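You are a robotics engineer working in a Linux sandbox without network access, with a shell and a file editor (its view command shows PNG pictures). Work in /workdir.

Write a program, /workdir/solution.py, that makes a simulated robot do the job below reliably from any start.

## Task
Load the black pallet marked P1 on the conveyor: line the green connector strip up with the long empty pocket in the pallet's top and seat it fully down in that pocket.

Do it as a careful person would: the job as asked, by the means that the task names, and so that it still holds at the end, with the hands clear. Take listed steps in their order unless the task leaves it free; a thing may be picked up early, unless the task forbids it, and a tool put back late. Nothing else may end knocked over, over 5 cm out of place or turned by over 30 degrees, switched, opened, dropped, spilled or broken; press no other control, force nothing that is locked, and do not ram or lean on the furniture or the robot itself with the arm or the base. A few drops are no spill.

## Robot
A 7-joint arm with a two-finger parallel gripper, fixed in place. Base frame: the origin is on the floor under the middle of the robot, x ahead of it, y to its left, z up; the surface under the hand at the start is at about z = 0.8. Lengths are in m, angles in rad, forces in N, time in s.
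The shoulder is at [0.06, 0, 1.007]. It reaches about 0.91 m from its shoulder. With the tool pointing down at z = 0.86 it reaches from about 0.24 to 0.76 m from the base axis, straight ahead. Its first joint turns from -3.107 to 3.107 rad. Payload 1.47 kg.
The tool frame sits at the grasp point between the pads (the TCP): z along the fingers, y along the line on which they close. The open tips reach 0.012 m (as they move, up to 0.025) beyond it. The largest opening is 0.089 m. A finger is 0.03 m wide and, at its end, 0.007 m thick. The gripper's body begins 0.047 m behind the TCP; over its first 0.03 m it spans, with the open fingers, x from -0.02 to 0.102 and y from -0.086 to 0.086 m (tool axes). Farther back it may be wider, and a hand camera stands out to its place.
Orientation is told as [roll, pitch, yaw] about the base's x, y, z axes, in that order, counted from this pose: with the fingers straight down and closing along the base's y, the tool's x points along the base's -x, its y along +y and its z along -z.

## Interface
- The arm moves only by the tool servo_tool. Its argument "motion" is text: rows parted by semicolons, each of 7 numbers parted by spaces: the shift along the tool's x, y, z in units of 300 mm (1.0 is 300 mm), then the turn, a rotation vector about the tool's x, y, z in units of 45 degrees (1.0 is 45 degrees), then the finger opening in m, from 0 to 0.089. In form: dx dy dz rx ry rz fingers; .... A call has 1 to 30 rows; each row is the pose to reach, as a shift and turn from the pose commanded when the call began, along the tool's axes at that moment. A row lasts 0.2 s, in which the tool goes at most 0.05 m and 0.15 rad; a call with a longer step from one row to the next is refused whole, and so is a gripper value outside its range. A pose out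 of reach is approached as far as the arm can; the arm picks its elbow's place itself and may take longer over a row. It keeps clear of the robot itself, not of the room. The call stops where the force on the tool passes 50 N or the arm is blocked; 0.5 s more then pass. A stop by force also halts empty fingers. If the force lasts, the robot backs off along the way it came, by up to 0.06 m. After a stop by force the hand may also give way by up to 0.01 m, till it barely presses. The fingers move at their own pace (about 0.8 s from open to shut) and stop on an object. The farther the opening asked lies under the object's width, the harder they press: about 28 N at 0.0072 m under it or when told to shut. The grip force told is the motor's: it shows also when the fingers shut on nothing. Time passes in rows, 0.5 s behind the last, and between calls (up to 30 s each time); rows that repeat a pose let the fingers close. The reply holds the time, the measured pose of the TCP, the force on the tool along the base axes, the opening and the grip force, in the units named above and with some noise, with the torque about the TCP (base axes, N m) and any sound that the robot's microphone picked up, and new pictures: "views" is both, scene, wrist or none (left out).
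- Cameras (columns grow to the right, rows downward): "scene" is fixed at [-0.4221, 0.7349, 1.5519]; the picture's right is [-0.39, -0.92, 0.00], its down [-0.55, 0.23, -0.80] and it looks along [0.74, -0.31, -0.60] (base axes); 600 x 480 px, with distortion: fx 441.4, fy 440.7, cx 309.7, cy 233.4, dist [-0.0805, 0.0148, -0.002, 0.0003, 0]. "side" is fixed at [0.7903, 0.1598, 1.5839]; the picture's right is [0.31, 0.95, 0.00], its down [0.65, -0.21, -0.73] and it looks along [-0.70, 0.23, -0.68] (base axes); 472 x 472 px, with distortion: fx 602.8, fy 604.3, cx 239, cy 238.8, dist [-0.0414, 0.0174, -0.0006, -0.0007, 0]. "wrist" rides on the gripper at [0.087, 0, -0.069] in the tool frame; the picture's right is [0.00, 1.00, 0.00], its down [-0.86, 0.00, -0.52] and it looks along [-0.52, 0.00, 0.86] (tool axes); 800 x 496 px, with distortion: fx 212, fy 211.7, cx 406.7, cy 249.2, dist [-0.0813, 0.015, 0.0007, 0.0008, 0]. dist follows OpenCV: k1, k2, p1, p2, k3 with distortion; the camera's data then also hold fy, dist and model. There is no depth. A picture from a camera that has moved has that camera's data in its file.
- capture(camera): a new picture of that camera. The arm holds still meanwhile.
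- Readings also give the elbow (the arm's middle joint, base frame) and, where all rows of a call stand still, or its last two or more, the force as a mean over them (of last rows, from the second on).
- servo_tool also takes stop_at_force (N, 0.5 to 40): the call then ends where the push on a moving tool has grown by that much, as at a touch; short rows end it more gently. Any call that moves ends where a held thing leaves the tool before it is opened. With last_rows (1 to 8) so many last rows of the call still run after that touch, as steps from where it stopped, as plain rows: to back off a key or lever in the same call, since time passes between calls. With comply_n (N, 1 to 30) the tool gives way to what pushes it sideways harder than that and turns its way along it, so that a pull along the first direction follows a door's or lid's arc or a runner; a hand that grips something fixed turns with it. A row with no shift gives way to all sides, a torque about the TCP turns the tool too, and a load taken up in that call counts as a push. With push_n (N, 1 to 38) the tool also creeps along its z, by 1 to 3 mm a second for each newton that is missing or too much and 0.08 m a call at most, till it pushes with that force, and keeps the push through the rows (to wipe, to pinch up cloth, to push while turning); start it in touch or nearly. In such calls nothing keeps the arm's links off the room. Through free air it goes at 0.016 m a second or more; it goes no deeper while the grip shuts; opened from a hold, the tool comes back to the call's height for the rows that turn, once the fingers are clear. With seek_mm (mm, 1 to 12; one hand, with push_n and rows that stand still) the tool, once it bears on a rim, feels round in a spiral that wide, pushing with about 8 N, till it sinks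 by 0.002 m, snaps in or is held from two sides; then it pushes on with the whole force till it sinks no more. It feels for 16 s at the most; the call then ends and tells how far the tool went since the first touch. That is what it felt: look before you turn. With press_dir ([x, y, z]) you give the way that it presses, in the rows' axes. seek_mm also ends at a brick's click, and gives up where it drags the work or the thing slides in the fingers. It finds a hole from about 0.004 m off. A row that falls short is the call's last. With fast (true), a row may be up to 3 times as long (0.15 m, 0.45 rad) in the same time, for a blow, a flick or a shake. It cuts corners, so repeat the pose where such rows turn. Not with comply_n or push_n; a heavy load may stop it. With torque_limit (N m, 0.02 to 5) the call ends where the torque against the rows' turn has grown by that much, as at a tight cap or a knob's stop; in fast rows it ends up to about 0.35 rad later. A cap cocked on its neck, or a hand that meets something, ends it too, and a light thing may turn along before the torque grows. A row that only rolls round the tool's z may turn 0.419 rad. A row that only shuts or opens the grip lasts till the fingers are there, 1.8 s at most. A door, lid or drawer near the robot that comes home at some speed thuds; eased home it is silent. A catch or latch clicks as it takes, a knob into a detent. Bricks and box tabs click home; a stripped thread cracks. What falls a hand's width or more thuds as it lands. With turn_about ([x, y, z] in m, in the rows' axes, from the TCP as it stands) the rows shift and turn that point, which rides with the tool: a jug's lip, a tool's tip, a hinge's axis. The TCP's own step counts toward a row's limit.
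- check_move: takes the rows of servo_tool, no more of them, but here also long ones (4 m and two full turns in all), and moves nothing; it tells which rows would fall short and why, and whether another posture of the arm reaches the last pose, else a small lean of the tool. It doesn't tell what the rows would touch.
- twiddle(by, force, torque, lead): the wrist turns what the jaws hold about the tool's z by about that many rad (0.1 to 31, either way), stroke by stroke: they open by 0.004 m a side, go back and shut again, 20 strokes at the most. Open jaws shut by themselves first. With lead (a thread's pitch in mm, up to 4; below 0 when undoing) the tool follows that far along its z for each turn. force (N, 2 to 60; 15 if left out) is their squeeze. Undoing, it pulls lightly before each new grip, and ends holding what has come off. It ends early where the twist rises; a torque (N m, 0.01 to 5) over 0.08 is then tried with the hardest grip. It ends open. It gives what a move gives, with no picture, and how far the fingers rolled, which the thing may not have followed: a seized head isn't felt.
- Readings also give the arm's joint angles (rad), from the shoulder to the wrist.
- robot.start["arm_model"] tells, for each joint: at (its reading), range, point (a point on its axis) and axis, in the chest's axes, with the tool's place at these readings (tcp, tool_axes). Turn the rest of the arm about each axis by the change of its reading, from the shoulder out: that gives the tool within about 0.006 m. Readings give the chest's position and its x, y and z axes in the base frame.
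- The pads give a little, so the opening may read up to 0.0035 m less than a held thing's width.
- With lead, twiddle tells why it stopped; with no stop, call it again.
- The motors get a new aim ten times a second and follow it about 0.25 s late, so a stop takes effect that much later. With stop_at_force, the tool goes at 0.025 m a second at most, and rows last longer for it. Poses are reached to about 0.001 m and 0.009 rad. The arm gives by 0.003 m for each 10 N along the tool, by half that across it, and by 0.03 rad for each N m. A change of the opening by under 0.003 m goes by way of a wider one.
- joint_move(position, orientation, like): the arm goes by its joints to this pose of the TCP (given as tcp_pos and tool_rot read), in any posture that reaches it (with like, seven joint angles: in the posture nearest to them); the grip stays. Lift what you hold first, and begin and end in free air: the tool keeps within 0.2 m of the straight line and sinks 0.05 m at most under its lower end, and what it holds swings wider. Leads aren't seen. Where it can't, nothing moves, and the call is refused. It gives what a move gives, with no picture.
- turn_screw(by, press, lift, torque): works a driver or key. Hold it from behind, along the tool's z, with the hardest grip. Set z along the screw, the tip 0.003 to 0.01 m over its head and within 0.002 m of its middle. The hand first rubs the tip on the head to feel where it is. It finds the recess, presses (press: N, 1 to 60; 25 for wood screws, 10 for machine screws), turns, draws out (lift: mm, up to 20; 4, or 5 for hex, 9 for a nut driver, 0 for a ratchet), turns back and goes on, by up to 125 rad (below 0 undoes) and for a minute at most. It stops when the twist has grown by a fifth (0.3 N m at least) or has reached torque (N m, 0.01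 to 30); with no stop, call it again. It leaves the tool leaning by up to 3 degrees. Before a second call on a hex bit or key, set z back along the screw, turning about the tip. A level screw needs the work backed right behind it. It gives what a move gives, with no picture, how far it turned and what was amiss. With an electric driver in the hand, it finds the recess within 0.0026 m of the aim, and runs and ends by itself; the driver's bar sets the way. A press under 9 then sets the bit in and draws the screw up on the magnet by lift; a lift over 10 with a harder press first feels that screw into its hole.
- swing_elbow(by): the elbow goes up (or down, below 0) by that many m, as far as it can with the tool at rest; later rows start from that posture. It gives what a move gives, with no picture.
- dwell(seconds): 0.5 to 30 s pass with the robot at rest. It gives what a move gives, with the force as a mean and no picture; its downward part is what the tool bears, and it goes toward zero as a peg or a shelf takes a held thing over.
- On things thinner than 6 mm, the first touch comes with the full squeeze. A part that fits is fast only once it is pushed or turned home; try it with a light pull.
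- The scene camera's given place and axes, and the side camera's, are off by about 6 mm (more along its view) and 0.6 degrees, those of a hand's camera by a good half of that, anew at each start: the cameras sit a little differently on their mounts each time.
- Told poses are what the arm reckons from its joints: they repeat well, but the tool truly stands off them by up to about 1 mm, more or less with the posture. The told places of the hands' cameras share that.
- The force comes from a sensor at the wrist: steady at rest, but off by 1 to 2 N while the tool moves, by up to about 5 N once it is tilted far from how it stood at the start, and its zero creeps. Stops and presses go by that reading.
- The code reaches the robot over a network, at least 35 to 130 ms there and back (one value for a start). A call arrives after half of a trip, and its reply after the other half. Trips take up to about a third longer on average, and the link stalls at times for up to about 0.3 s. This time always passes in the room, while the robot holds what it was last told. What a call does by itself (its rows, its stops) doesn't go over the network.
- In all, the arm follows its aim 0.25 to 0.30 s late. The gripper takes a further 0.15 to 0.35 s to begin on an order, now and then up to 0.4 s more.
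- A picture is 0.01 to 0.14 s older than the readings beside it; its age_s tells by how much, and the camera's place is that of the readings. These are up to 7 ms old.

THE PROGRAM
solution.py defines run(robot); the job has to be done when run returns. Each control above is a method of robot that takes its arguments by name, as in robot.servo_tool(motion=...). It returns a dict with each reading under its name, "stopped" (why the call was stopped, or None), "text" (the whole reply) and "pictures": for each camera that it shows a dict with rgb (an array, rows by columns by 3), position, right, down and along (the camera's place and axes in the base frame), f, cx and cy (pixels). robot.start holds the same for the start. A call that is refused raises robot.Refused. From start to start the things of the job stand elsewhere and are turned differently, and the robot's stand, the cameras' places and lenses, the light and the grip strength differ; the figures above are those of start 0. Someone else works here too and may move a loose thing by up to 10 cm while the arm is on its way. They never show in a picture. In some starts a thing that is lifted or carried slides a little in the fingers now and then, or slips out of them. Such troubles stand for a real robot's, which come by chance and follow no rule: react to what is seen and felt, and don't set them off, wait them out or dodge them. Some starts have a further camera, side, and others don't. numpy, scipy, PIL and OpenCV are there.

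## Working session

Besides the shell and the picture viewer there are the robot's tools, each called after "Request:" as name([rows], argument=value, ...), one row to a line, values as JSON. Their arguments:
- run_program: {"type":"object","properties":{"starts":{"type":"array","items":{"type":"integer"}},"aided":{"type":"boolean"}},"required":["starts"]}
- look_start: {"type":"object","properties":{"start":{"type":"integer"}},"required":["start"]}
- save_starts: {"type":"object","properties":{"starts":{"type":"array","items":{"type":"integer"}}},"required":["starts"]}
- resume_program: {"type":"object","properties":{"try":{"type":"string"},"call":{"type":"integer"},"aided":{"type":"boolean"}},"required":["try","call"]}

Start 0 reads:
time_s: 0.0
tcp_pos: [0.3255, 0.2315, 1.2691]
tool_rot: [0.0, 0.0, 0.0]
force: [0.0, 0.0, 0.0]
ft_torque: [0.0, 0.0, 0.0]
width: 0.0888
grip_force: 0.0
joint angles: [0.712, -0.19, 0.003, 1.339, 0.0, 1.995, -2.426]
elbow: [0.0571, -0.0027, 1.3051]
chest position: [0.0, 0.0002, 1.0071]
chest axes: [[1.0, -0.0002, 0.0], [0.0002, 1.0, 0.0], [0.0, 0.0, 1.0]]
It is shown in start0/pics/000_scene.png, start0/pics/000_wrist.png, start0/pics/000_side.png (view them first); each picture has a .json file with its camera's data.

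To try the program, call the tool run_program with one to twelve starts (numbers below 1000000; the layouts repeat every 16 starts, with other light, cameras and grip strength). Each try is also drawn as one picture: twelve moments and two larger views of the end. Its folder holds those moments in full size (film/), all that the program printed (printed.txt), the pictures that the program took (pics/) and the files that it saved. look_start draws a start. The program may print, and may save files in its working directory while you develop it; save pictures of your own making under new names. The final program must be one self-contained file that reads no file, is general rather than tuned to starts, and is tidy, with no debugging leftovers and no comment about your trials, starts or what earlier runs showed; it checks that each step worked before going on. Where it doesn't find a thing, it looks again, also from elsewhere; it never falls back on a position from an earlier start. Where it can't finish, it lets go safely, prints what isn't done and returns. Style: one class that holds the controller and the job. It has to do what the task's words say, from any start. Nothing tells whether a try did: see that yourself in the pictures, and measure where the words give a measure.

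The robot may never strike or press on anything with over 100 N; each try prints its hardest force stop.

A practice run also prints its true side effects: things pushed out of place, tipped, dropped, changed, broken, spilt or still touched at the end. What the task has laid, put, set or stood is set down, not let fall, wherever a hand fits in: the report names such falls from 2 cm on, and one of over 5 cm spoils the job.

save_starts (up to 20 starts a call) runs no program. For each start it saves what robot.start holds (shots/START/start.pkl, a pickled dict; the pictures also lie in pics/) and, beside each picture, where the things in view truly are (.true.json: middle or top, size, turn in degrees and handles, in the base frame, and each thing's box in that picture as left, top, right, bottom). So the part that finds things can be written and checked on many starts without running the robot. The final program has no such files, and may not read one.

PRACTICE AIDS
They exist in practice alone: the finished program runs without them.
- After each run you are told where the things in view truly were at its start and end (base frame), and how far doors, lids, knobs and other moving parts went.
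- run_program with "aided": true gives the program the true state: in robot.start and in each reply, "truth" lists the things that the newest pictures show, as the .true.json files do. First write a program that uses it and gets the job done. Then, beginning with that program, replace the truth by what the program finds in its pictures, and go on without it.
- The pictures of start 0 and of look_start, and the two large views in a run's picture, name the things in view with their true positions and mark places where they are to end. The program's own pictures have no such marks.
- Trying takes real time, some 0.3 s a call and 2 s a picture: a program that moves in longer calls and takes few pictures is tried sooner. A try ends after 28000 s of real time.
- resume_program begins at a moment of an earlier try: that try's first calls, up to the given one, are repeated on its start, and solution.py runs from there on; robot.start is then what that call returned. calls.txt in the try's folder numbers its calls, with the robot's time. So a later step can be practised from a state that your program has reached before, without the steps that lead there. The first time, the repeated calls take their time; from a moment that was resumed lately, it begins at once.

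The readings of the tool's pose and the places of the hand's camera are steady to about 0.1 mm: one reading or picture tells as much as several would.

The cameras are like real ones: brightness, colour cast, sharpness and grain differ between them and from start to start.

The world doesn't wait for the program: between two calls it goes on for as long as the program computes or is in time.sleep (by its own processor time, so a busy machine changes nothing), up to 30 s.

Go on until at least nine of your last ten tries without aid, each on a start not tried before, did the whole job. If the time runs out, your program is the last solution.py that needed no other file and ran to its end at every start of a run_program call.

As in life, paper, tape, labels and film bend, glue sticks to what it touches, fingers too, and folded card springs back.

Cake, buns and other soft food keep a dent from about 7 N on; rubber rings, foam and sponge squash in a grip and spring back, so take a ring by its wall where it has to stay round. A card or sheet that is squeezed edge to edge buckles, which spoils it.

```bash
cd /workdir; ls -laR . | head -50; cat start0/pics/*.json; nproc; python3 -c "import cv2, scipy, numpy; print(cv2.__version__, scipy.__version__, numpy.__version__)"
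```

```text
.:
total 16
drwxr-xr-x  4 agent agent 4096 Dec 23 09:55 .
drwxr-xr-x 22 root  root  4096 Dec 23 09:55 ..
drwxr-xr-x  2 agent agent 4096 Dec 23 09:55 pics
drwxr-xr-x  3 agent agent 4096 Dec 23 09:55 start0

./pics:
total 8
drwxr-xr-x 2 agent agent 4096 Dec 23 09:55 .
drwxr-xr-x 4 agent agent 4096 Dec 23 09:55 ..

./start0:
total 12
drwxr-xr-x 3 agent agent 4096 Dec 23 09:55 .
drwxr-xr-x 4 agent agent 4096 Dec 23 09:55 ..
drwxr-xr-x 2 agent agent 4096 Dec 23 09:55 pics

./start0/pics:
total 1200
drwxr-xr-x 2 agent agent   4096 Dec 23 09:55 .
drwxr-xr-x 3 agent agent   4096 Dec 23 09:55 ..
-rw-r--r-- 1 agent agent    278 Jan  1  1970 000_scene.json
-rw-r--r-- 1 agent agent 428207 Jan  1  1970 000_scene.png
-rw-r--r-- 1 agent agent    277 Jan  1  1970 000_side.json
-rw-r--r-- 1 agent agent 355711 Jan  1  1970 000_side.png
-rw-r--r-- 1 agent agent    272 Jan  1  1970 000_wrist.json
-rw-r--r-- 1 agent agent 420018 Jan  1  1970 000_wrist.png
{"position": [-0.4221, 0.7349, 1.5519], "right": [-0.3912, -0.9203, 0.0], "down": [-0.5515, 0.2344, -0.8006], "along": [0.7368, -0.3132, -0.5992], "f": 441.4, "cx": 309.7, "cy": 233.4, "fy": 440.7, "dist": [-0.0805, 0.0148, -0.002, 0.0003, 0], "model": "radial", "age_s": 0.023}{"position": [0.7903, 0.1598, 1.5839], "right": [0.3084, 0.9513, 0.0], "down": [0.6474, -0.2099, -0.7326], "along": [-0.6969, 0.2259, -0.6806], "f": 602.8, "cx": 239.0, "cy": 238.8, "fy": 604.3, "dist": [-0.0414, 0.0174, -0.0006, -0.0007, 0], "model": "radial", "age_s": 0.021}{"position": [0.2393, 0.2321, 1.3387], "right": [-0.001, 1.0, -0.0004], "down": [0.8556, 0.0011, 0.5177], "along": [0.5177, 0.0002, -0.8556], "f": 212.0, "cx": 406.7, "cy": 249.2, "fy": 211.7, "dist": [-0.0813, 0.015, 0.0007, 0.0008, 0], "model": "radial", "age_s": 0.023}2
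4.12.0 1.16.1 2.3.5
```

View /workdir/start0/pics/000_scene.png

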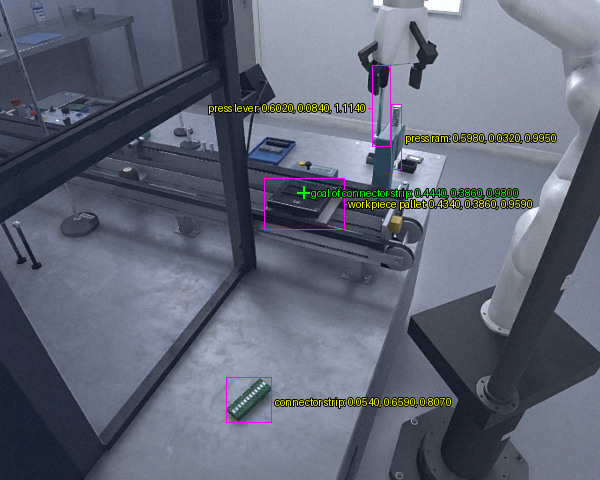

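View /workdir/start0/pics/000_wrist.png

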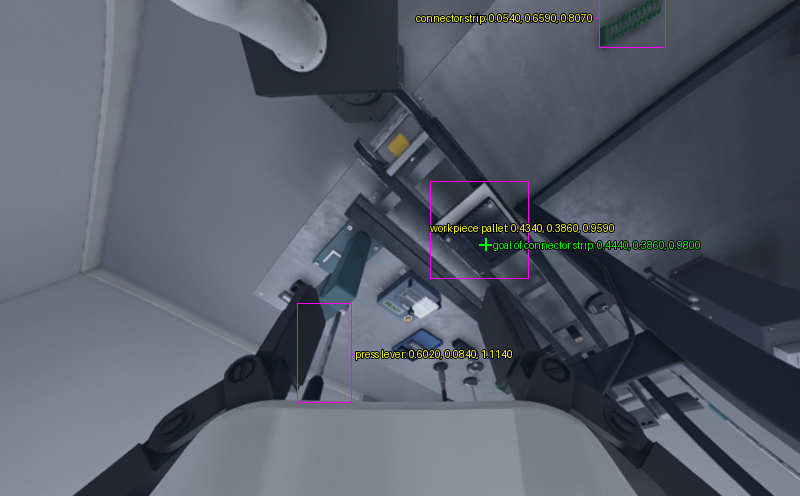

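View /workdir/start0/pics/000_side.png

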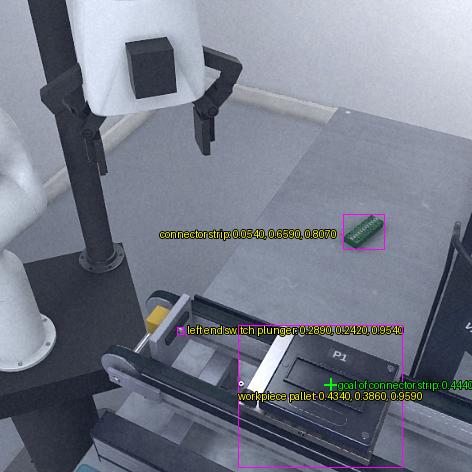

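Request:
save_starts(starts=[0,1,2,3,4,5,6,7,8,9,10,11,12,13,14,15])

```text
shots/0: start.pkl, pics/000_scene.true.json, pics/000_wrist.true.json, pics/000_side.true.json
shots/1: start.pkl, pics/000_scene.true.json, pics/000_wrist.true.json, pics/000_side.true.json
shots/2: start.pkl, pics/000_scene.true.json, pics/000_wrist.true.json, pics/000_side.true.json
shots/3: start.pkl, pics/000_scene.true.json, pics/000_wrist.true.json, pics/000_side.true.json
shots/4: start.pkl, pics/000_scene.true.json, pics/000_wrist.true.json, pics/000_side.true.json
shots/5: start.pkl, pics/000_scene.true.json, pics/000_wrist.true.json, pics/000_side.true.json
shots/6: start.pkl, pics/000_scene.true.json, pics/000_wrist.true.json, pics/000_side.true.json
shots/7: start.pkl, pics/000_scene.true.json, pics/000_wrist.true.json, pics/000_side.true.json
shots/8: start.pkl, pics/000_scene.true.json, pics/000_wrist.true.json, pics/000_side.true.json
shots/9: start.pkl, pics/000_scene.true.json, pics/000_wrist.true.json, pics/000_side.true.json
shots/10: start.pkl, pics/000_scene.true.json, pics/000_wrist.true.json, pics/000_side.true.json
shots/11: start.pkl, pics/000_scene.true.json, pics/000_wrist.true.json, pics/000_side.true.json
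shots/12: start.pkl, pics/000_scene.true.json, pics/000_wrist.true.json, pics/000_side.true.json
shots/13: start.pkl, pics/000_scene.true.json, pics/000_wrist.true.json, pics/000_side.true.json
shots/14: start.pkl, pics/000_scene.true.json, pics/000_wrist.true.json, pics/000_side.true.json
shots/15: start.pkl, pics/000_scene.true.json, pics/000_wrist.true.json, pics/000_side.true.json
```

```bash
cd /workdir; ls shots/0 shots/0/pics; cat shots/0/pics/*.true.json; python3 -c "
import pickle
s=pickle.load(open('shots/0/start.pkl','rb'))
for k,v in s.items():
    if k=='pictures':
        for c,p in v.items(): print(c,{a:(b if a!='rgb' else b.shape) for a,b in p.items()})
    else: print(k,v)
"
```

```text
shots/0:
pics
start.pkl

shots/0/pics:
000_scene.json
000_scene.png
000_scene.true.json
000_side.json
000_side.png
000_side.true.json
000_wrist.json
000_wrist.png
000_wrist.true.json
{"time_s": 0.0, "things": [{"name": "connector strip", "centre": [0.054, 0.659, 0.807], "size": [0.088, 0.03, 0.015], "yaw": -63.0, "tilt": 0, "foot_top_z": [0.8, 0.815], "box": [226, 377, 271, 422]}, {"name": "P1 pocket", "top": [0.444, 0.386, 0.98], "size": [0.091, 0.033], "yaw": 45.0}, {"name": "left end switch plunger", "centre": [0.289, 0.242, 0.954], "moves": "slides", "axis": [-0.71, -0.71, 0.0], "now": -0.0, "shut_open": [0.0, 0.004]}, {"name": "press lever", "centre": [0.602, 0.084, 1.114], "handles": [[0.602, 0.084, 1.19]], "moves": "turns", "axis": [0.71, 0.71, 0.0], "pivot": [0.602, 0.084, 1.0], "now": -0.0, "shut_open": [0.0, 100.0], "box": [372, 65, 390, 146]}, {"name": "workpiece pallet", "centre": [0.434, 0.386, 0.959], "size": [0.162, 0.132, 0.051], "yaw": 45.0, "tilt": 0, "foot_top_z": [0.933, 0.984], "box": [264, 178, 344, 229]}, {"name": "press ram", "centre": [0.598, 0.032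, 0.995], "moves": "slides", "axis": [0.0, 0.0, -1.0], "now": 0.0, "shut_open": [0.0, 0.052], "box": [391, 104, 401, 169]}]}{"time_s": 0.0, "things": [{"name": "connector strip", "centre": [0.054, 0.659, 0.807], "size": [0.088, 0.03, 0.015], "yaw": -63.0, "tilt": 0, "foot_top_z": [0.8, 0.815], "box": [343, 214, 384, 249]}, {"name": "P1 pocket", "top": [0.444, 0.386, 0.98], "size": [0.091, 0.033], "yaw": 45.0}, {"name": "left end switch plunger", "centre": [0.289, 0.242, 0.954], "moves": "slides", "axis": [-0.71, -0.71, 0.0], "now": -0.0, "shut_open": [0.0, 0.004], "box": [177, 327, 183, 334]}, {"name": "press lever", "centre": [0.602, 0.084, 1.114], "handles": [[0.602, 0.084, 1.19]], "moves": "turns", "axis": [0.71, 0.71, 0.0], "pivot": [0.602, 0.084, 1.0], "now": -0.0, "shut_open": [0.0, 100.0]}, {"name": "workpiece pallet", "centre": [0.434, 0.386, 0.959], "size": [0.162, 0.132, 0.051], "yaw": 45.0, "tilt": 0, "foot_top_z": [0.933, 0.984], "box": [238, 325, 402, 467]}, {"name": "press ram", "centre": [0.598, 0.032, 0.995], "moves": "slides", "axis": [0.0, 0.0, -1.0], "now": 0.0, "shut_open": [0.0, 0.052]}]}{"time_s": 0.0, "things": [{"name": "connector strip", "centre": [0.054, 0.659, 0.807], "size": [0.088, 0.03, 0.015], "yaw": -63.0, "tilt": 0, "foot_top_z": [0.8, 0.815], "box": [599, -9, 665, 47]}, {"name": "P1 pocket", "top": [0.444, 0.386, 0.98], "size": [0.091, 0.033], "yaw": 45.0}, {"name": "left end switch plunger", "centre": [0.289, 0.242, 0.954], "moves": "slides", "axis": [-0.71, -0.71, 0.0], "now": -0.0, "shut_open": [0.0, 0.004]}, {"name": "press lever", "centre": [0.602, 0.084, 1.114], "handles": [[0.602, 0.084, 1.19]], "moves": "turns", "axis": [0.71, 0.71, 0.0], "pivot": [0.602, 0.084, 1.0], "now": -0.0, "shut_open": [0.0, 100.0], "box": [297, 303, 351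, 402]}, {"name": "workpiece pallet", "centre": [0.434, 0.386, 0.959], "size": [0.162, 0.132, 0.051], "yaw": 45.0, "tilt": 0, "foot_top_z": [0.933, 0.984], "box": [430, 181, 528, 278]}, {"name": "press ram", "centre": [0.598, 0.032, 0.995], "moves": "slides", "axis": [0.0, 0.0, -1.0], "now": 0.0, "shut_open": [0.0, 0.052]}]}stopped None
text time_s: 0.0
tcp_pos: [0.3255, 0.2315, 1.2691]
tool_rot: [0.0, 0.0, 0.0]
force: [0.0, 0.0, 0.0]
ft_torque: [0.0, 0.0, 0.0]
width: 0.0888
grip_force: 0.0
joint angles: [0.712, -0.19, 0.003, 1.339, 0.0, 1.995, -2.426]
elbow: [0.0571, -0.0027, 1.3051]
chest position: [0.0, 0.0002, 1.0071]
chest axes: [[1.0, -0.0002, 0.0], [0.0002, 1.0, 0.0], [0.0, 0.0, 1.0]]
time_s 0.0
tcp_pos [0.3255, 0.2315, 1.2691]
tool_rot [0.0, 0.0, 0.0]
force [0.0, 0.0, 0.0]
ft_torque [0.0, 0.0, 0.0]
width 0.0888
grip_force 0.0
joint angles [0.712, -0.19, 0.003, 1.339, 0.0, 1.995, -2.426]
elbow [0.0571, -0.0027, 1.3051]
chest position [0.0, 0.0002, 1.0071]
chest axes [[1.0, -0.0002, 0.0], [0.0002, 1.0, 0.0], [0.0, 0.0, 1.0]]
scene {'position': array([-0.4221,  0.7349,  1.5519]), 'right': array([-0.3912, -0.9203,  0.    ]), 'down': array([-0.5515,  0.2344, -0.8006]), 'along': array([ 0.7368, -0.3132, -0.5992]), 'f': 441.4, 'cx': 309.7, 'cy': 233.4, 'fy': 440.7, 'dist': array([-0.0805,  0.0148, -0.002 ,  0.0003,  0.    ]), 'model': 'radial', 'age_s': 0.023, 'rgb': (480, 600, 3)}
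wrist {'position': array([0.2393, 0.2321, 1.3387]), 'right': array([-1.e-03,  1.e+00, -4.e-04]), 'down': array([0.8556, 0.0011, 0.5177]), 'along': array([ 5.177e-01,  2.000e-04, -8.556e-01]), 'f': 212.0, 'cx': 406.7, 'cy': 249.2, 'fy': 211.7, 'dist': array([-0.0813,  0.015 ,  0.0007,  0.0008,  0.    ]), 'model': 'radial', 'age_s': 0.023, 'rgb': (496, 800, 3)}
side {'position': array([0.7903, 0.1598, 1.5839]), 'right': array([0.3084, 0.9513, 0.    ]), 'down': array([ 0.6474, -0.2099, -0.7326]), 'along': array([-0.6969,  0.2259, -0.6806]), 'f': 602.8, 'cx': 239.0, 'cy': 238.8, 'fy': 604.3, 'dist': array([-0.0414,  0.0174, -0.0006, -0.0007,  0.    ]), 'model': 'radial', 'age_s': 0.021, 'rgb': (472, 472, 3)}
arm_model {'at': [0.71227, -0.19111, 0.00384, 1.33832, 0.0007, 1.99404, -2.42548], 'range': [[-3.05433, 3.05433], [-2.02458, 2.05949], [-3.05433, 3.05433], [-0.05236, 3.15905], [-3.05433, 3.05433], [-1.65806, 3.10669], [-3.05433, 3.05433]], 'point': [[0.06, 0.0, 0.0], [0.06, 0.0, 0.0], [0.0179, -0.0364, 0.2877], [0.0568, -0.0025, 0.2976], [0.2681, 0.1817, 0.5091], [0.2681, 0.1817, 0.5091], [0.3255, 0.2316, 0.4121]], 'axis': [[0.0, 0.0, 1.0], [-0.6536, 0.7568, 0.0], [-0.1437, -0.1241, 0.9818], [-0.6565, 0.7543, -0.0007], [0.6874, 0.5987, 0.411], [-0.6567, 0.7541, -0.0001], [0.0003, 0.0001, -1.0]], 'slides': [False, False, False, False, False, False, False], 'tcp': [0.3255, 0.2316, 0.2623], 'tool_axes': [[-1.0, -0.0004, -0.0003], [-0.0004, 1.0, 0.0001], [0.0003, 0.0001, -1.0]]}
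```

```bash
cd /workdir; cat > tools_list.py <<'E'
import pickle,json,glob,numpy as np
for i in range(16):
    s=pickle.load(open(f'shots/{i}/start.pkl','rb'))
    print(i, 'tcp',s['tcp_pos'],s['tool_rot'],s['joint angles'],'chest',s['chest position'],list(s['pictures']))
    th={}
    for f in glob.glob(f'shots/{i}/pics/*.true.json'):
        for t in json.load(open(f))['things']:
            th.setdefault(t['name'],t)
    for n,t in th.items():
        if n in('connector strip','P1 pocket','workpiece pallet','press lever') or 'centre' in t and 'moves' not in t:
            print('    ',n,t.get('centre',t.get('top')),t.get('size'),t.get('yaw'),t.get('tilt'),t.get('foot_top_z'))
    for c,p in s['pictures'].items(): print('      ',c,p['position'],p['along'],p['f'],p['rgb'].shape)
E
python3 tools_list.py
python3 -c "
from PIL import Image
for cam,(w,h) in dict(scene=(600,480),wrist=(600,372),side=(472,472)).items():
  for k in range(2):
    im=Image.new('RGB',(w*3,h*3))
    for j in range(8):
        i=k*8+j
        im.paste(Image.open(f'shots/{i}/pics/000_{cam}.png').resize((w,h)),((j%3)*w,(j//3)*h))
    im.save(f'/tmp/m_{cam}{k}.png')
"
```

```text
0 tcp [0.3255, 0.2315, 1.2691] [0.0, 0.0, 0.0] [0.712, -0.19, 0.003, 1.339, 0.0, 1.995, -2.426] chest [0.0, 0.0002, 1.0071] ['scene', 'wrist', 'side']
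     connector strip [0.054, 0.659, 0.807] [0.088, 0.03, 0.015] -63.0 0 [0.8, 0.815]
     P1 pocket [0.444, 0.386, 0.98] [0.091, 0.033] 45.0 None None
     press lever [0.602, 0.084, 1.114] None None None None
     workpiece pallet [0.434, 0.386, 0.959] [0.162, 0.132, 0.051] 45.0 0 [0.933, 0.984]
       scene [-0.4221  0.7349  1.5519] [ 0.7368 -0.3132 -0.5992] 441.4 (480, 600, 3)
       wrist [0.2393 0.2321 1.3387] [ 5.177e-01  2.000e-04 -8.556e-01] 212.0 (496, 800, 3)
       side [0.7903 0.1598 1.5839] [-0.6969  0.2259 -0.6806] 602.8 (472, 472, 3)
1 tcp [0.348, 0.1797, 1.2662] [0.0, 0.0, 0.0] [0.965, -0.257, -0.297, 1.396, -0.082, 1.99, -2.498] chest [0.0001, 0.0, 1.007] ['scene', 'wrist', 'side']
     connector strip [0.163, 0.752, 0.807] [0.088, 0.03, 0.015] -10.0 0 [0.8, 0.815]
     P1 pocket [0.374, 0.528, 0.98] [0.091, 0.033] 45.0 None None
     press lever [0.531, 0.225, 1.114] None None None None
       scene [-0.104   0.8598  1.7487] [ 0.41   -0.422  -0.8086] 435.3 (480, 600, 3)
       wrist [0.2605 0.1797 1.3354] [ 0.5177  0.0013 -0.8556] 212.0 (496, 800, 3)
       side [0.7739 0.2719 1.7028] [-0.6343  0.167  -0.7548] 523.0 (472, 472, 3)
2 tcp [0.3918, -0.0023, 1.245] [0.0, 0.0, 0.002] [1.925, -0.923, -0.693, 1.436, -0.78, 2.33, -2.281] chest [0.0001, 0.0001, 1.0068] ['scene', 'wrist', 'side']
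     connector strip [0.629, 0.047, 0.807] [0.088, 0.03, 0.015] -100.0 0 [0.8, 0.815]
     P1 pocket [0.588, -0.341, 0.98] [0.091, 0.033] 0.0 None None
       scene [ 0.3178 -0.7994  1.4702] [ 0.2521  0.8204 -0.5132] 609.6 (480, 600, 3)
       wrist [ 0.3058 -0.0023  1.3142] [ 5.164e-01  4.000e-04 -8.564e-01] 212.0 (496, 800, 3)
       side [0.4191 0.4781 1.5927] [ 0.1596 -0.7511 -0.6406] 448.1 (472, 472, 3)
3 tcp [0.1373, 0.3665, 1.203] [0.0, 0.0, 0.0] [1.358, -0.248, 0.003, 1.611, 0.002, 1.777, -1.78] chest [0.0002, 0.0, 1.007] ['scene', 'wrist', 'side']
     connector strip [0.163, 0.611, 0.807] [0.088, 0.03, 0.015] -13.0 0 [0.8, 0.815]
     P1 pocket [0.445, 0.528, 0.98] [0.091, 0.033] 45.0 None None
     workpiece pallet [0.434, 0.527, 0.959] [0.162, 0.132, 0.051] 45.0 0 [0.933, 0.984]
       scene [0.8527 0.2602 1.4732] [-0.795   0.285  -0.5355] 609.6 (480, 600, 3)
       wrist [0.0503 0.3658 1.2726] [ 5.169e-01  8.000e-04 -8.560e-01] 212.0 (496, 800, 3)
       side [-0.2246  0.9331  1.4815] [ 0.5825 -0.5904 -0.5587] 445.3 (472, 472, 3)
4 tcp [0.293, 0.2558, 1.2265] [0.0, 0.0, 0.0] [0.82, -0.302, 0.009, 1.587, 0.002, 1.857, -2.313] chest [-0.0, -0.0002, 1.0069] ['scene', 'wrist', 'side']
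     connector strip [0.062, 0.586, 0.807] [0.088, 0.03, 0.015] -94.0 0 [0.8, 0.815]
     P1 pocket [0.409, 0.422, 0.98] [0.091, 0.033] 45.0 None None
     press lever [0.566, 0.119, 1.114] None None None None
     workpiece pallet [0.399, 0.421, 0.959] [0.162, 0.132, 0.051] 45.0 0 [0.933, 0.984]
       scene [-0.3121  0.391   1.6867] [ 0.6728  0.0078 -0.7398] 485.8 (480, 600, 3)
       wrist [0.2056 0.256  1.296 ] [ 5.162e-01 -8.000e-04 -8.565e-01] 212.0 (496, 800, 3)
       side [-0.4637  0.9953  1.8166] [ 0.5434 -0.5069 -0.6691] 602.8 (472, 472, 3)
5 tcp [0.1508, 0.3615, 1.2087] [0.0, 0.0, 0.0] [1.326, -0.244, -0.002, 1.592, 0.0, 1.794, -1.817] chest [-0.0002, 0.0002, 1.0069] ['scene', 'wrist', 'side']
     connector strip [0.345, 0.38, 0.807] [0.088, 0.03, 0.015] -132.0 0 [0.8, 0.815]
     P1 pocket [0.587, 0.059, 0.98] [0.091, 0.033] 0.0 None None
       scene [0.363  0.6698 1.699 ] [-0.0139 -0.6047 -0.7963] 459.0 (480, 600, 3)
       wrist [0.0635 0.3618 1.2781] [ 0.5175 -0.0011 -0.8557] 212.0 (496, 800, 3)
       side [ 0.8219 -0.2358  1.5717] [-0.5955  0.4633 -0.6563] 512.4 (472, 472, 3)
6 tcp [0.0348, 0.3186, 1.2956] [0.0, 0.0, 0.002] [2.032, -0.237, -0.274, 1.272, -0.073, 2.098, -1.414] chest [-0.0, 0.0, 1.0071] ['scene', 'wrist', 'side']
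     connector strip [0.163, 0.642, 0.807] [0.088, 0.03, 0.015] -44.0 0 [0.8, 0.815]
     P1 pocket [0.338, 0.492, 0.98] [0.091, 0.033] 45.0 None None
       scene [-0.5551  0.8276  1.8482] [ 0.642  -0.3502 -0.6821] 609.6 (480, 600, 3)
       wrist [-0.0525  0.3188  1.3651] [ 5.173e-01 -4.000e-04 -8.557e-01] 212.0 (496, 800, 3)
       side [0.6709 0.1963 1.6054] [-0.6811  0.3244 -0.6564] 602.8 (472, 472, 3)
7 tcp [0.2319, 0.3153, 1.2486] [0.0, 0.0, 0.0] [1.059, -0.215, 0.009, 1.433, 0.002, 1.925, -2.072] chest [-0.0001, 0.0, 1.0069] ['scene', 'wrist', 'side']
     connector strip [0.141, 0.504, 0.807] [0.088, 0.03, 0.015] 175.0 0 [0.8, 0.815]
     P1 pocket [0.551, 0.422, 0.98] [0.091, 0.033] 45.0 None None
     workpiece pallet [0.54, 0.421, 0.959] [0.162, 0.132, 0.051] 45.0 0 [0.933, 0.984]
       scene [0.8319 0.2268 1.6403] [-0.6325  0.1884 -0.7513] 609.6 (480, 600, 3)
       wrist [0.1457 0.3149 1.3182] [ 5.167e-01  1.000e-04 -8.562e-01] 212.0 (496, 800, 3)
       side [-0.006   0.9085  1.6405] [ 0.3303 -0.6192 -0.7124] 478.3 (472, 472, 3)
8 tcp [0.1042, 0.303, 1.2984] [0.0, 0.0, -0.002] [1.363, -0.26, 0.044, 1.295, 0.012, 2.107, -1.728] chest [0.0, -0.0001, 1.0072] ['scene', 'wrist', 'side']
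     connector strip [0.128, 0.579, 0.807] [0.088, 0.03, 0.015] -38.0 0 [0.8, 0.815]
     P1 pocket [0.374, 0.457, 0.98] [0.091, 0.033] 45.0 None None
       scene [-0.4177  0.6466  1.4693] [ 0.7947 -0.3047 -0.5249] 477.0 (480, 600, 3)
       wrist [0.0177 0.304  1.3676] [ 0.5174 -0.0017 -0.8557] 212.0 (496, 800, 3)
       side [0.6837 0.0096 1.4695] [-0.6564  0.5726 -0.4913] 602.8 (472, 472, 3)
9 tcp [0.0551, 0.3876, 1.2338] [0.002, 0.0, 0.002] [1.564, -0.154, 0.017, 1.422, 0.002, 1.871, -1.562] chest [0.0001, -0.0, 1.0069] ['scene', 'wrist', 'side']
     connector strip [0.151, 0.399, 0.807] [0.088, 0.03, 0.015] 111.0 0 [0.8, 0.815]
     P1 pocket [0.48, 0.351, 0.98] [0.091, 0.033] 45.0 None None
       scene [-0.22    0.8343  1.4772] [ 0.5358 -0.6637 -0.522 ] 493.1 (480, 600, 3)
       wrist [-0.0308  0.3874  1.3029] [ 0.5164  0.0025 -0.8563] 212.0 (496, 800, 3)
       side [0.8299 0.2739 1.5928] [-0.7273 -0.0044 -0.6863] 530.8 (472, 472, 3)
10 tcp [0.2918, 0.1323, 1.3057] [0.0, 0.0, 0.0] [1.011, -0.38, -0.278, 1.342, -0.124, 2.162, -2.461] chest [-0.0001, -0.0002, 1.007] ['scene', 'wrist', 'side']
     connector strip [-0.006, 0.795, 0.807] [0.088, 0.03, 0.015] 138.0 0 [0.8, 0.815]
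     P1 pocket [0.48, 0.422, 0.98] [0.091, 0.033] 45.0 None None
     press lever [0.637, 0.12, 1.114] None None None None
       scene [-0.4643  0.8556  1.6039] [ 0.6712 -0.3783 -0.6374] 416.1 (480, 600, 3)
       wrist [0.2046 0.1328 1.3753] [ 5.177e-01  2.000e-04 -8.555e-01] 212.0 (496, 800, 3)
       side [ 0.6471 -0.05    1.6039] [-0.4965  0.5879 -0.6387] 546.9 (472, 472, 3)
11 tcp [0.2407, 0.3085, 1.2562] [0.0, -0.002, 0.002] [0.976, -0.206, 0.052, 1.4, 0.01, 1.948, -2.114] chest [-0.0001, -0.0002, 1.007] ['scene', 'wrist', 'side']
     connector strip [0.0, 0.747, 0.807] [0.088, 0.03, 0.015] -4.0 0 [0.8, 0.815]
     P1 pocket [0.338, 0.492, 0.98] [0.091, 0.033] 45.0 None None
     press lever [0.496, 0.19, 1.114] None None None None
     workpiece pallet [0.328, 0.492, 0.959] [0.162, 0.132, 0.051] 45.0 0 [0.933, 0.984]
       scene [-0.3649  1.0007  1.5421] [ 0.5543 -0.5577 -0.6179] 426.2 (480, 600, 3)
       wrist [0.1542 0.3075 1.3252] [ 5.181e-01 -3.000e-04 -8.553e-01] 212.0 (496, 800, 3)
       side [-0.4892  0.2466  1.5425] [ 0.7696  0.3446 -0.5376] 538.6 (472, 472, 3)
12 tcp [-0.0098, 0.4524, 1.1758] [0.0, 0.0, 0.0] [1.766, 0.002, -0.042, 1.435, 0.0, 1.705, -1.417] chest [0.0, -0.0002, 1.007] ['scene', 'wrist', 'side']
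     connector strip [0.048, 0.597, 0.807] [0.088, 0.03, 0.015] -159.0 0 [0.8, 0.815]
     P1 pocket [0.338, 0.492, 0.98] [0.091, 0.033] 45.0 None None
     workpiece pallet [0.328, 0.492, 0.959] [0.162, 0.132, 0.051] 45.0 0 [0.933, 0.984]
       scene [0.6293 0.0284 1.5049] [-0.6126  0.5757 -0.5416] 609.6 (480, 600, 3)
       wrist [-0.097   0.452   1.2453] [ 5.17e-01 -4.00e-04 -8.56e-01] 212.0 (496, 800, 3)
       side [-0.5303  1.0726  1.7045] [ 0.5924 -0.5525 -0.5863] 602.8 (472, 472, 3)
13 tcp [0.1559, 0.2798, 1.2996] [0.0, 0.0, 0.002] [1.232, -0.288, 0.007, 1.316, 0.002, 2.115, -1.904] chest [0.0, -0.0, 1.007] ['scene', 'wrist', 'side']
     connector strip [0.571, 0.431, 0.807] [0.088, 0.03, 0.015] -24.0 0 [0.8, 0.815]
     P1 pocket [0.538, 0.109, 0.98] [0.091, 0.033] 0.0 None None
       scene [0.166  0.9001 1.5438] [ 0.343  -0.7656 -0.5442] 543.9 (480, 600, 3)
       wrist [0.0713 0.2806 1.3651] [ 5.180e-01  2.000e-04 -8.554e-01] 212.0 (496, 800, 3)
       side [ 0.6098 -0.4442  1.534 ] [-0.2612  0.8189 -0.511 ] 602.8 (472, 472, 3)
14 tcp [0.2602, 0.2925, 1.2274] [0.0, 0.0, -0.002] [0.962, -0.272, 0.007, 1.559, 0.002, 1.855, -2.171] chest [-0.0001, 0.0002, 1.007] ['scene', 'wrist', 'side']
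     connector strip [0.313, 0.537, 0.807] [0.088, 0.03, 0.015] 128.0 0 [0.8, 0.815]
     P1 pocket [0.48, 0.422, 0.98] [0.091, 0.033] 45.0 None None
     workpiece pallet [0.47, 0.421, 0.959] [0.162, 0.132, 0.051] 45.0 0 [0.933, 0.984]
     press lever [0.637, 0.119, 1.114] None None None None
       scene [ 0.4275 -0.1553  1.5299] [-0.1437  0.8185 -0.5562] 609.6 (480, 600, 3)
       wrist [0.1743 0.2931 1.2967] [ 5.184e-01 -8.000e-04 -8.551e-01] 212.0 (496, 800, 3)
       side [-0.5252  0.5867  1.7428] [ 0.7934 -0.1618 -0.5868] 602.8 (472, 472, 3)
15 tcp [0.1957, 0.2531, 1.2981] [0.0, -0.002, 0.002] [1.08, -0.319, 0.0, 1.347, -0.002, 2.114, -2.063] chest [0.0001, 0.0, 1.007] ['scene', 'wrist', 'side']
     connector strip [0.164, 0.443, 0.807] [0.088, 0.03, 0.015] 128.0 0 [0.8, 0.815]
     P1 pocket [0.445, 0.528, 0.98] [0.091, 0.033] 45.0 None None
     press lever [0.602, 0.225, 1.114] None None None None
       scene [-0.2643  0.6292  1.6338] [ 0.6479 -0.3213 -0.6906] 535.7 (480, 600, 3)
       wrist [0.1112 0.2534 1.3648] [ 0.5184 -0.0014 -0.8551] 212.0 (496, 800, 3)
       side [-0.5033  1.1779  2.1754] [ 0.4772 -0.5007 -0.7222] 602.8 (472, 472, 3)
```

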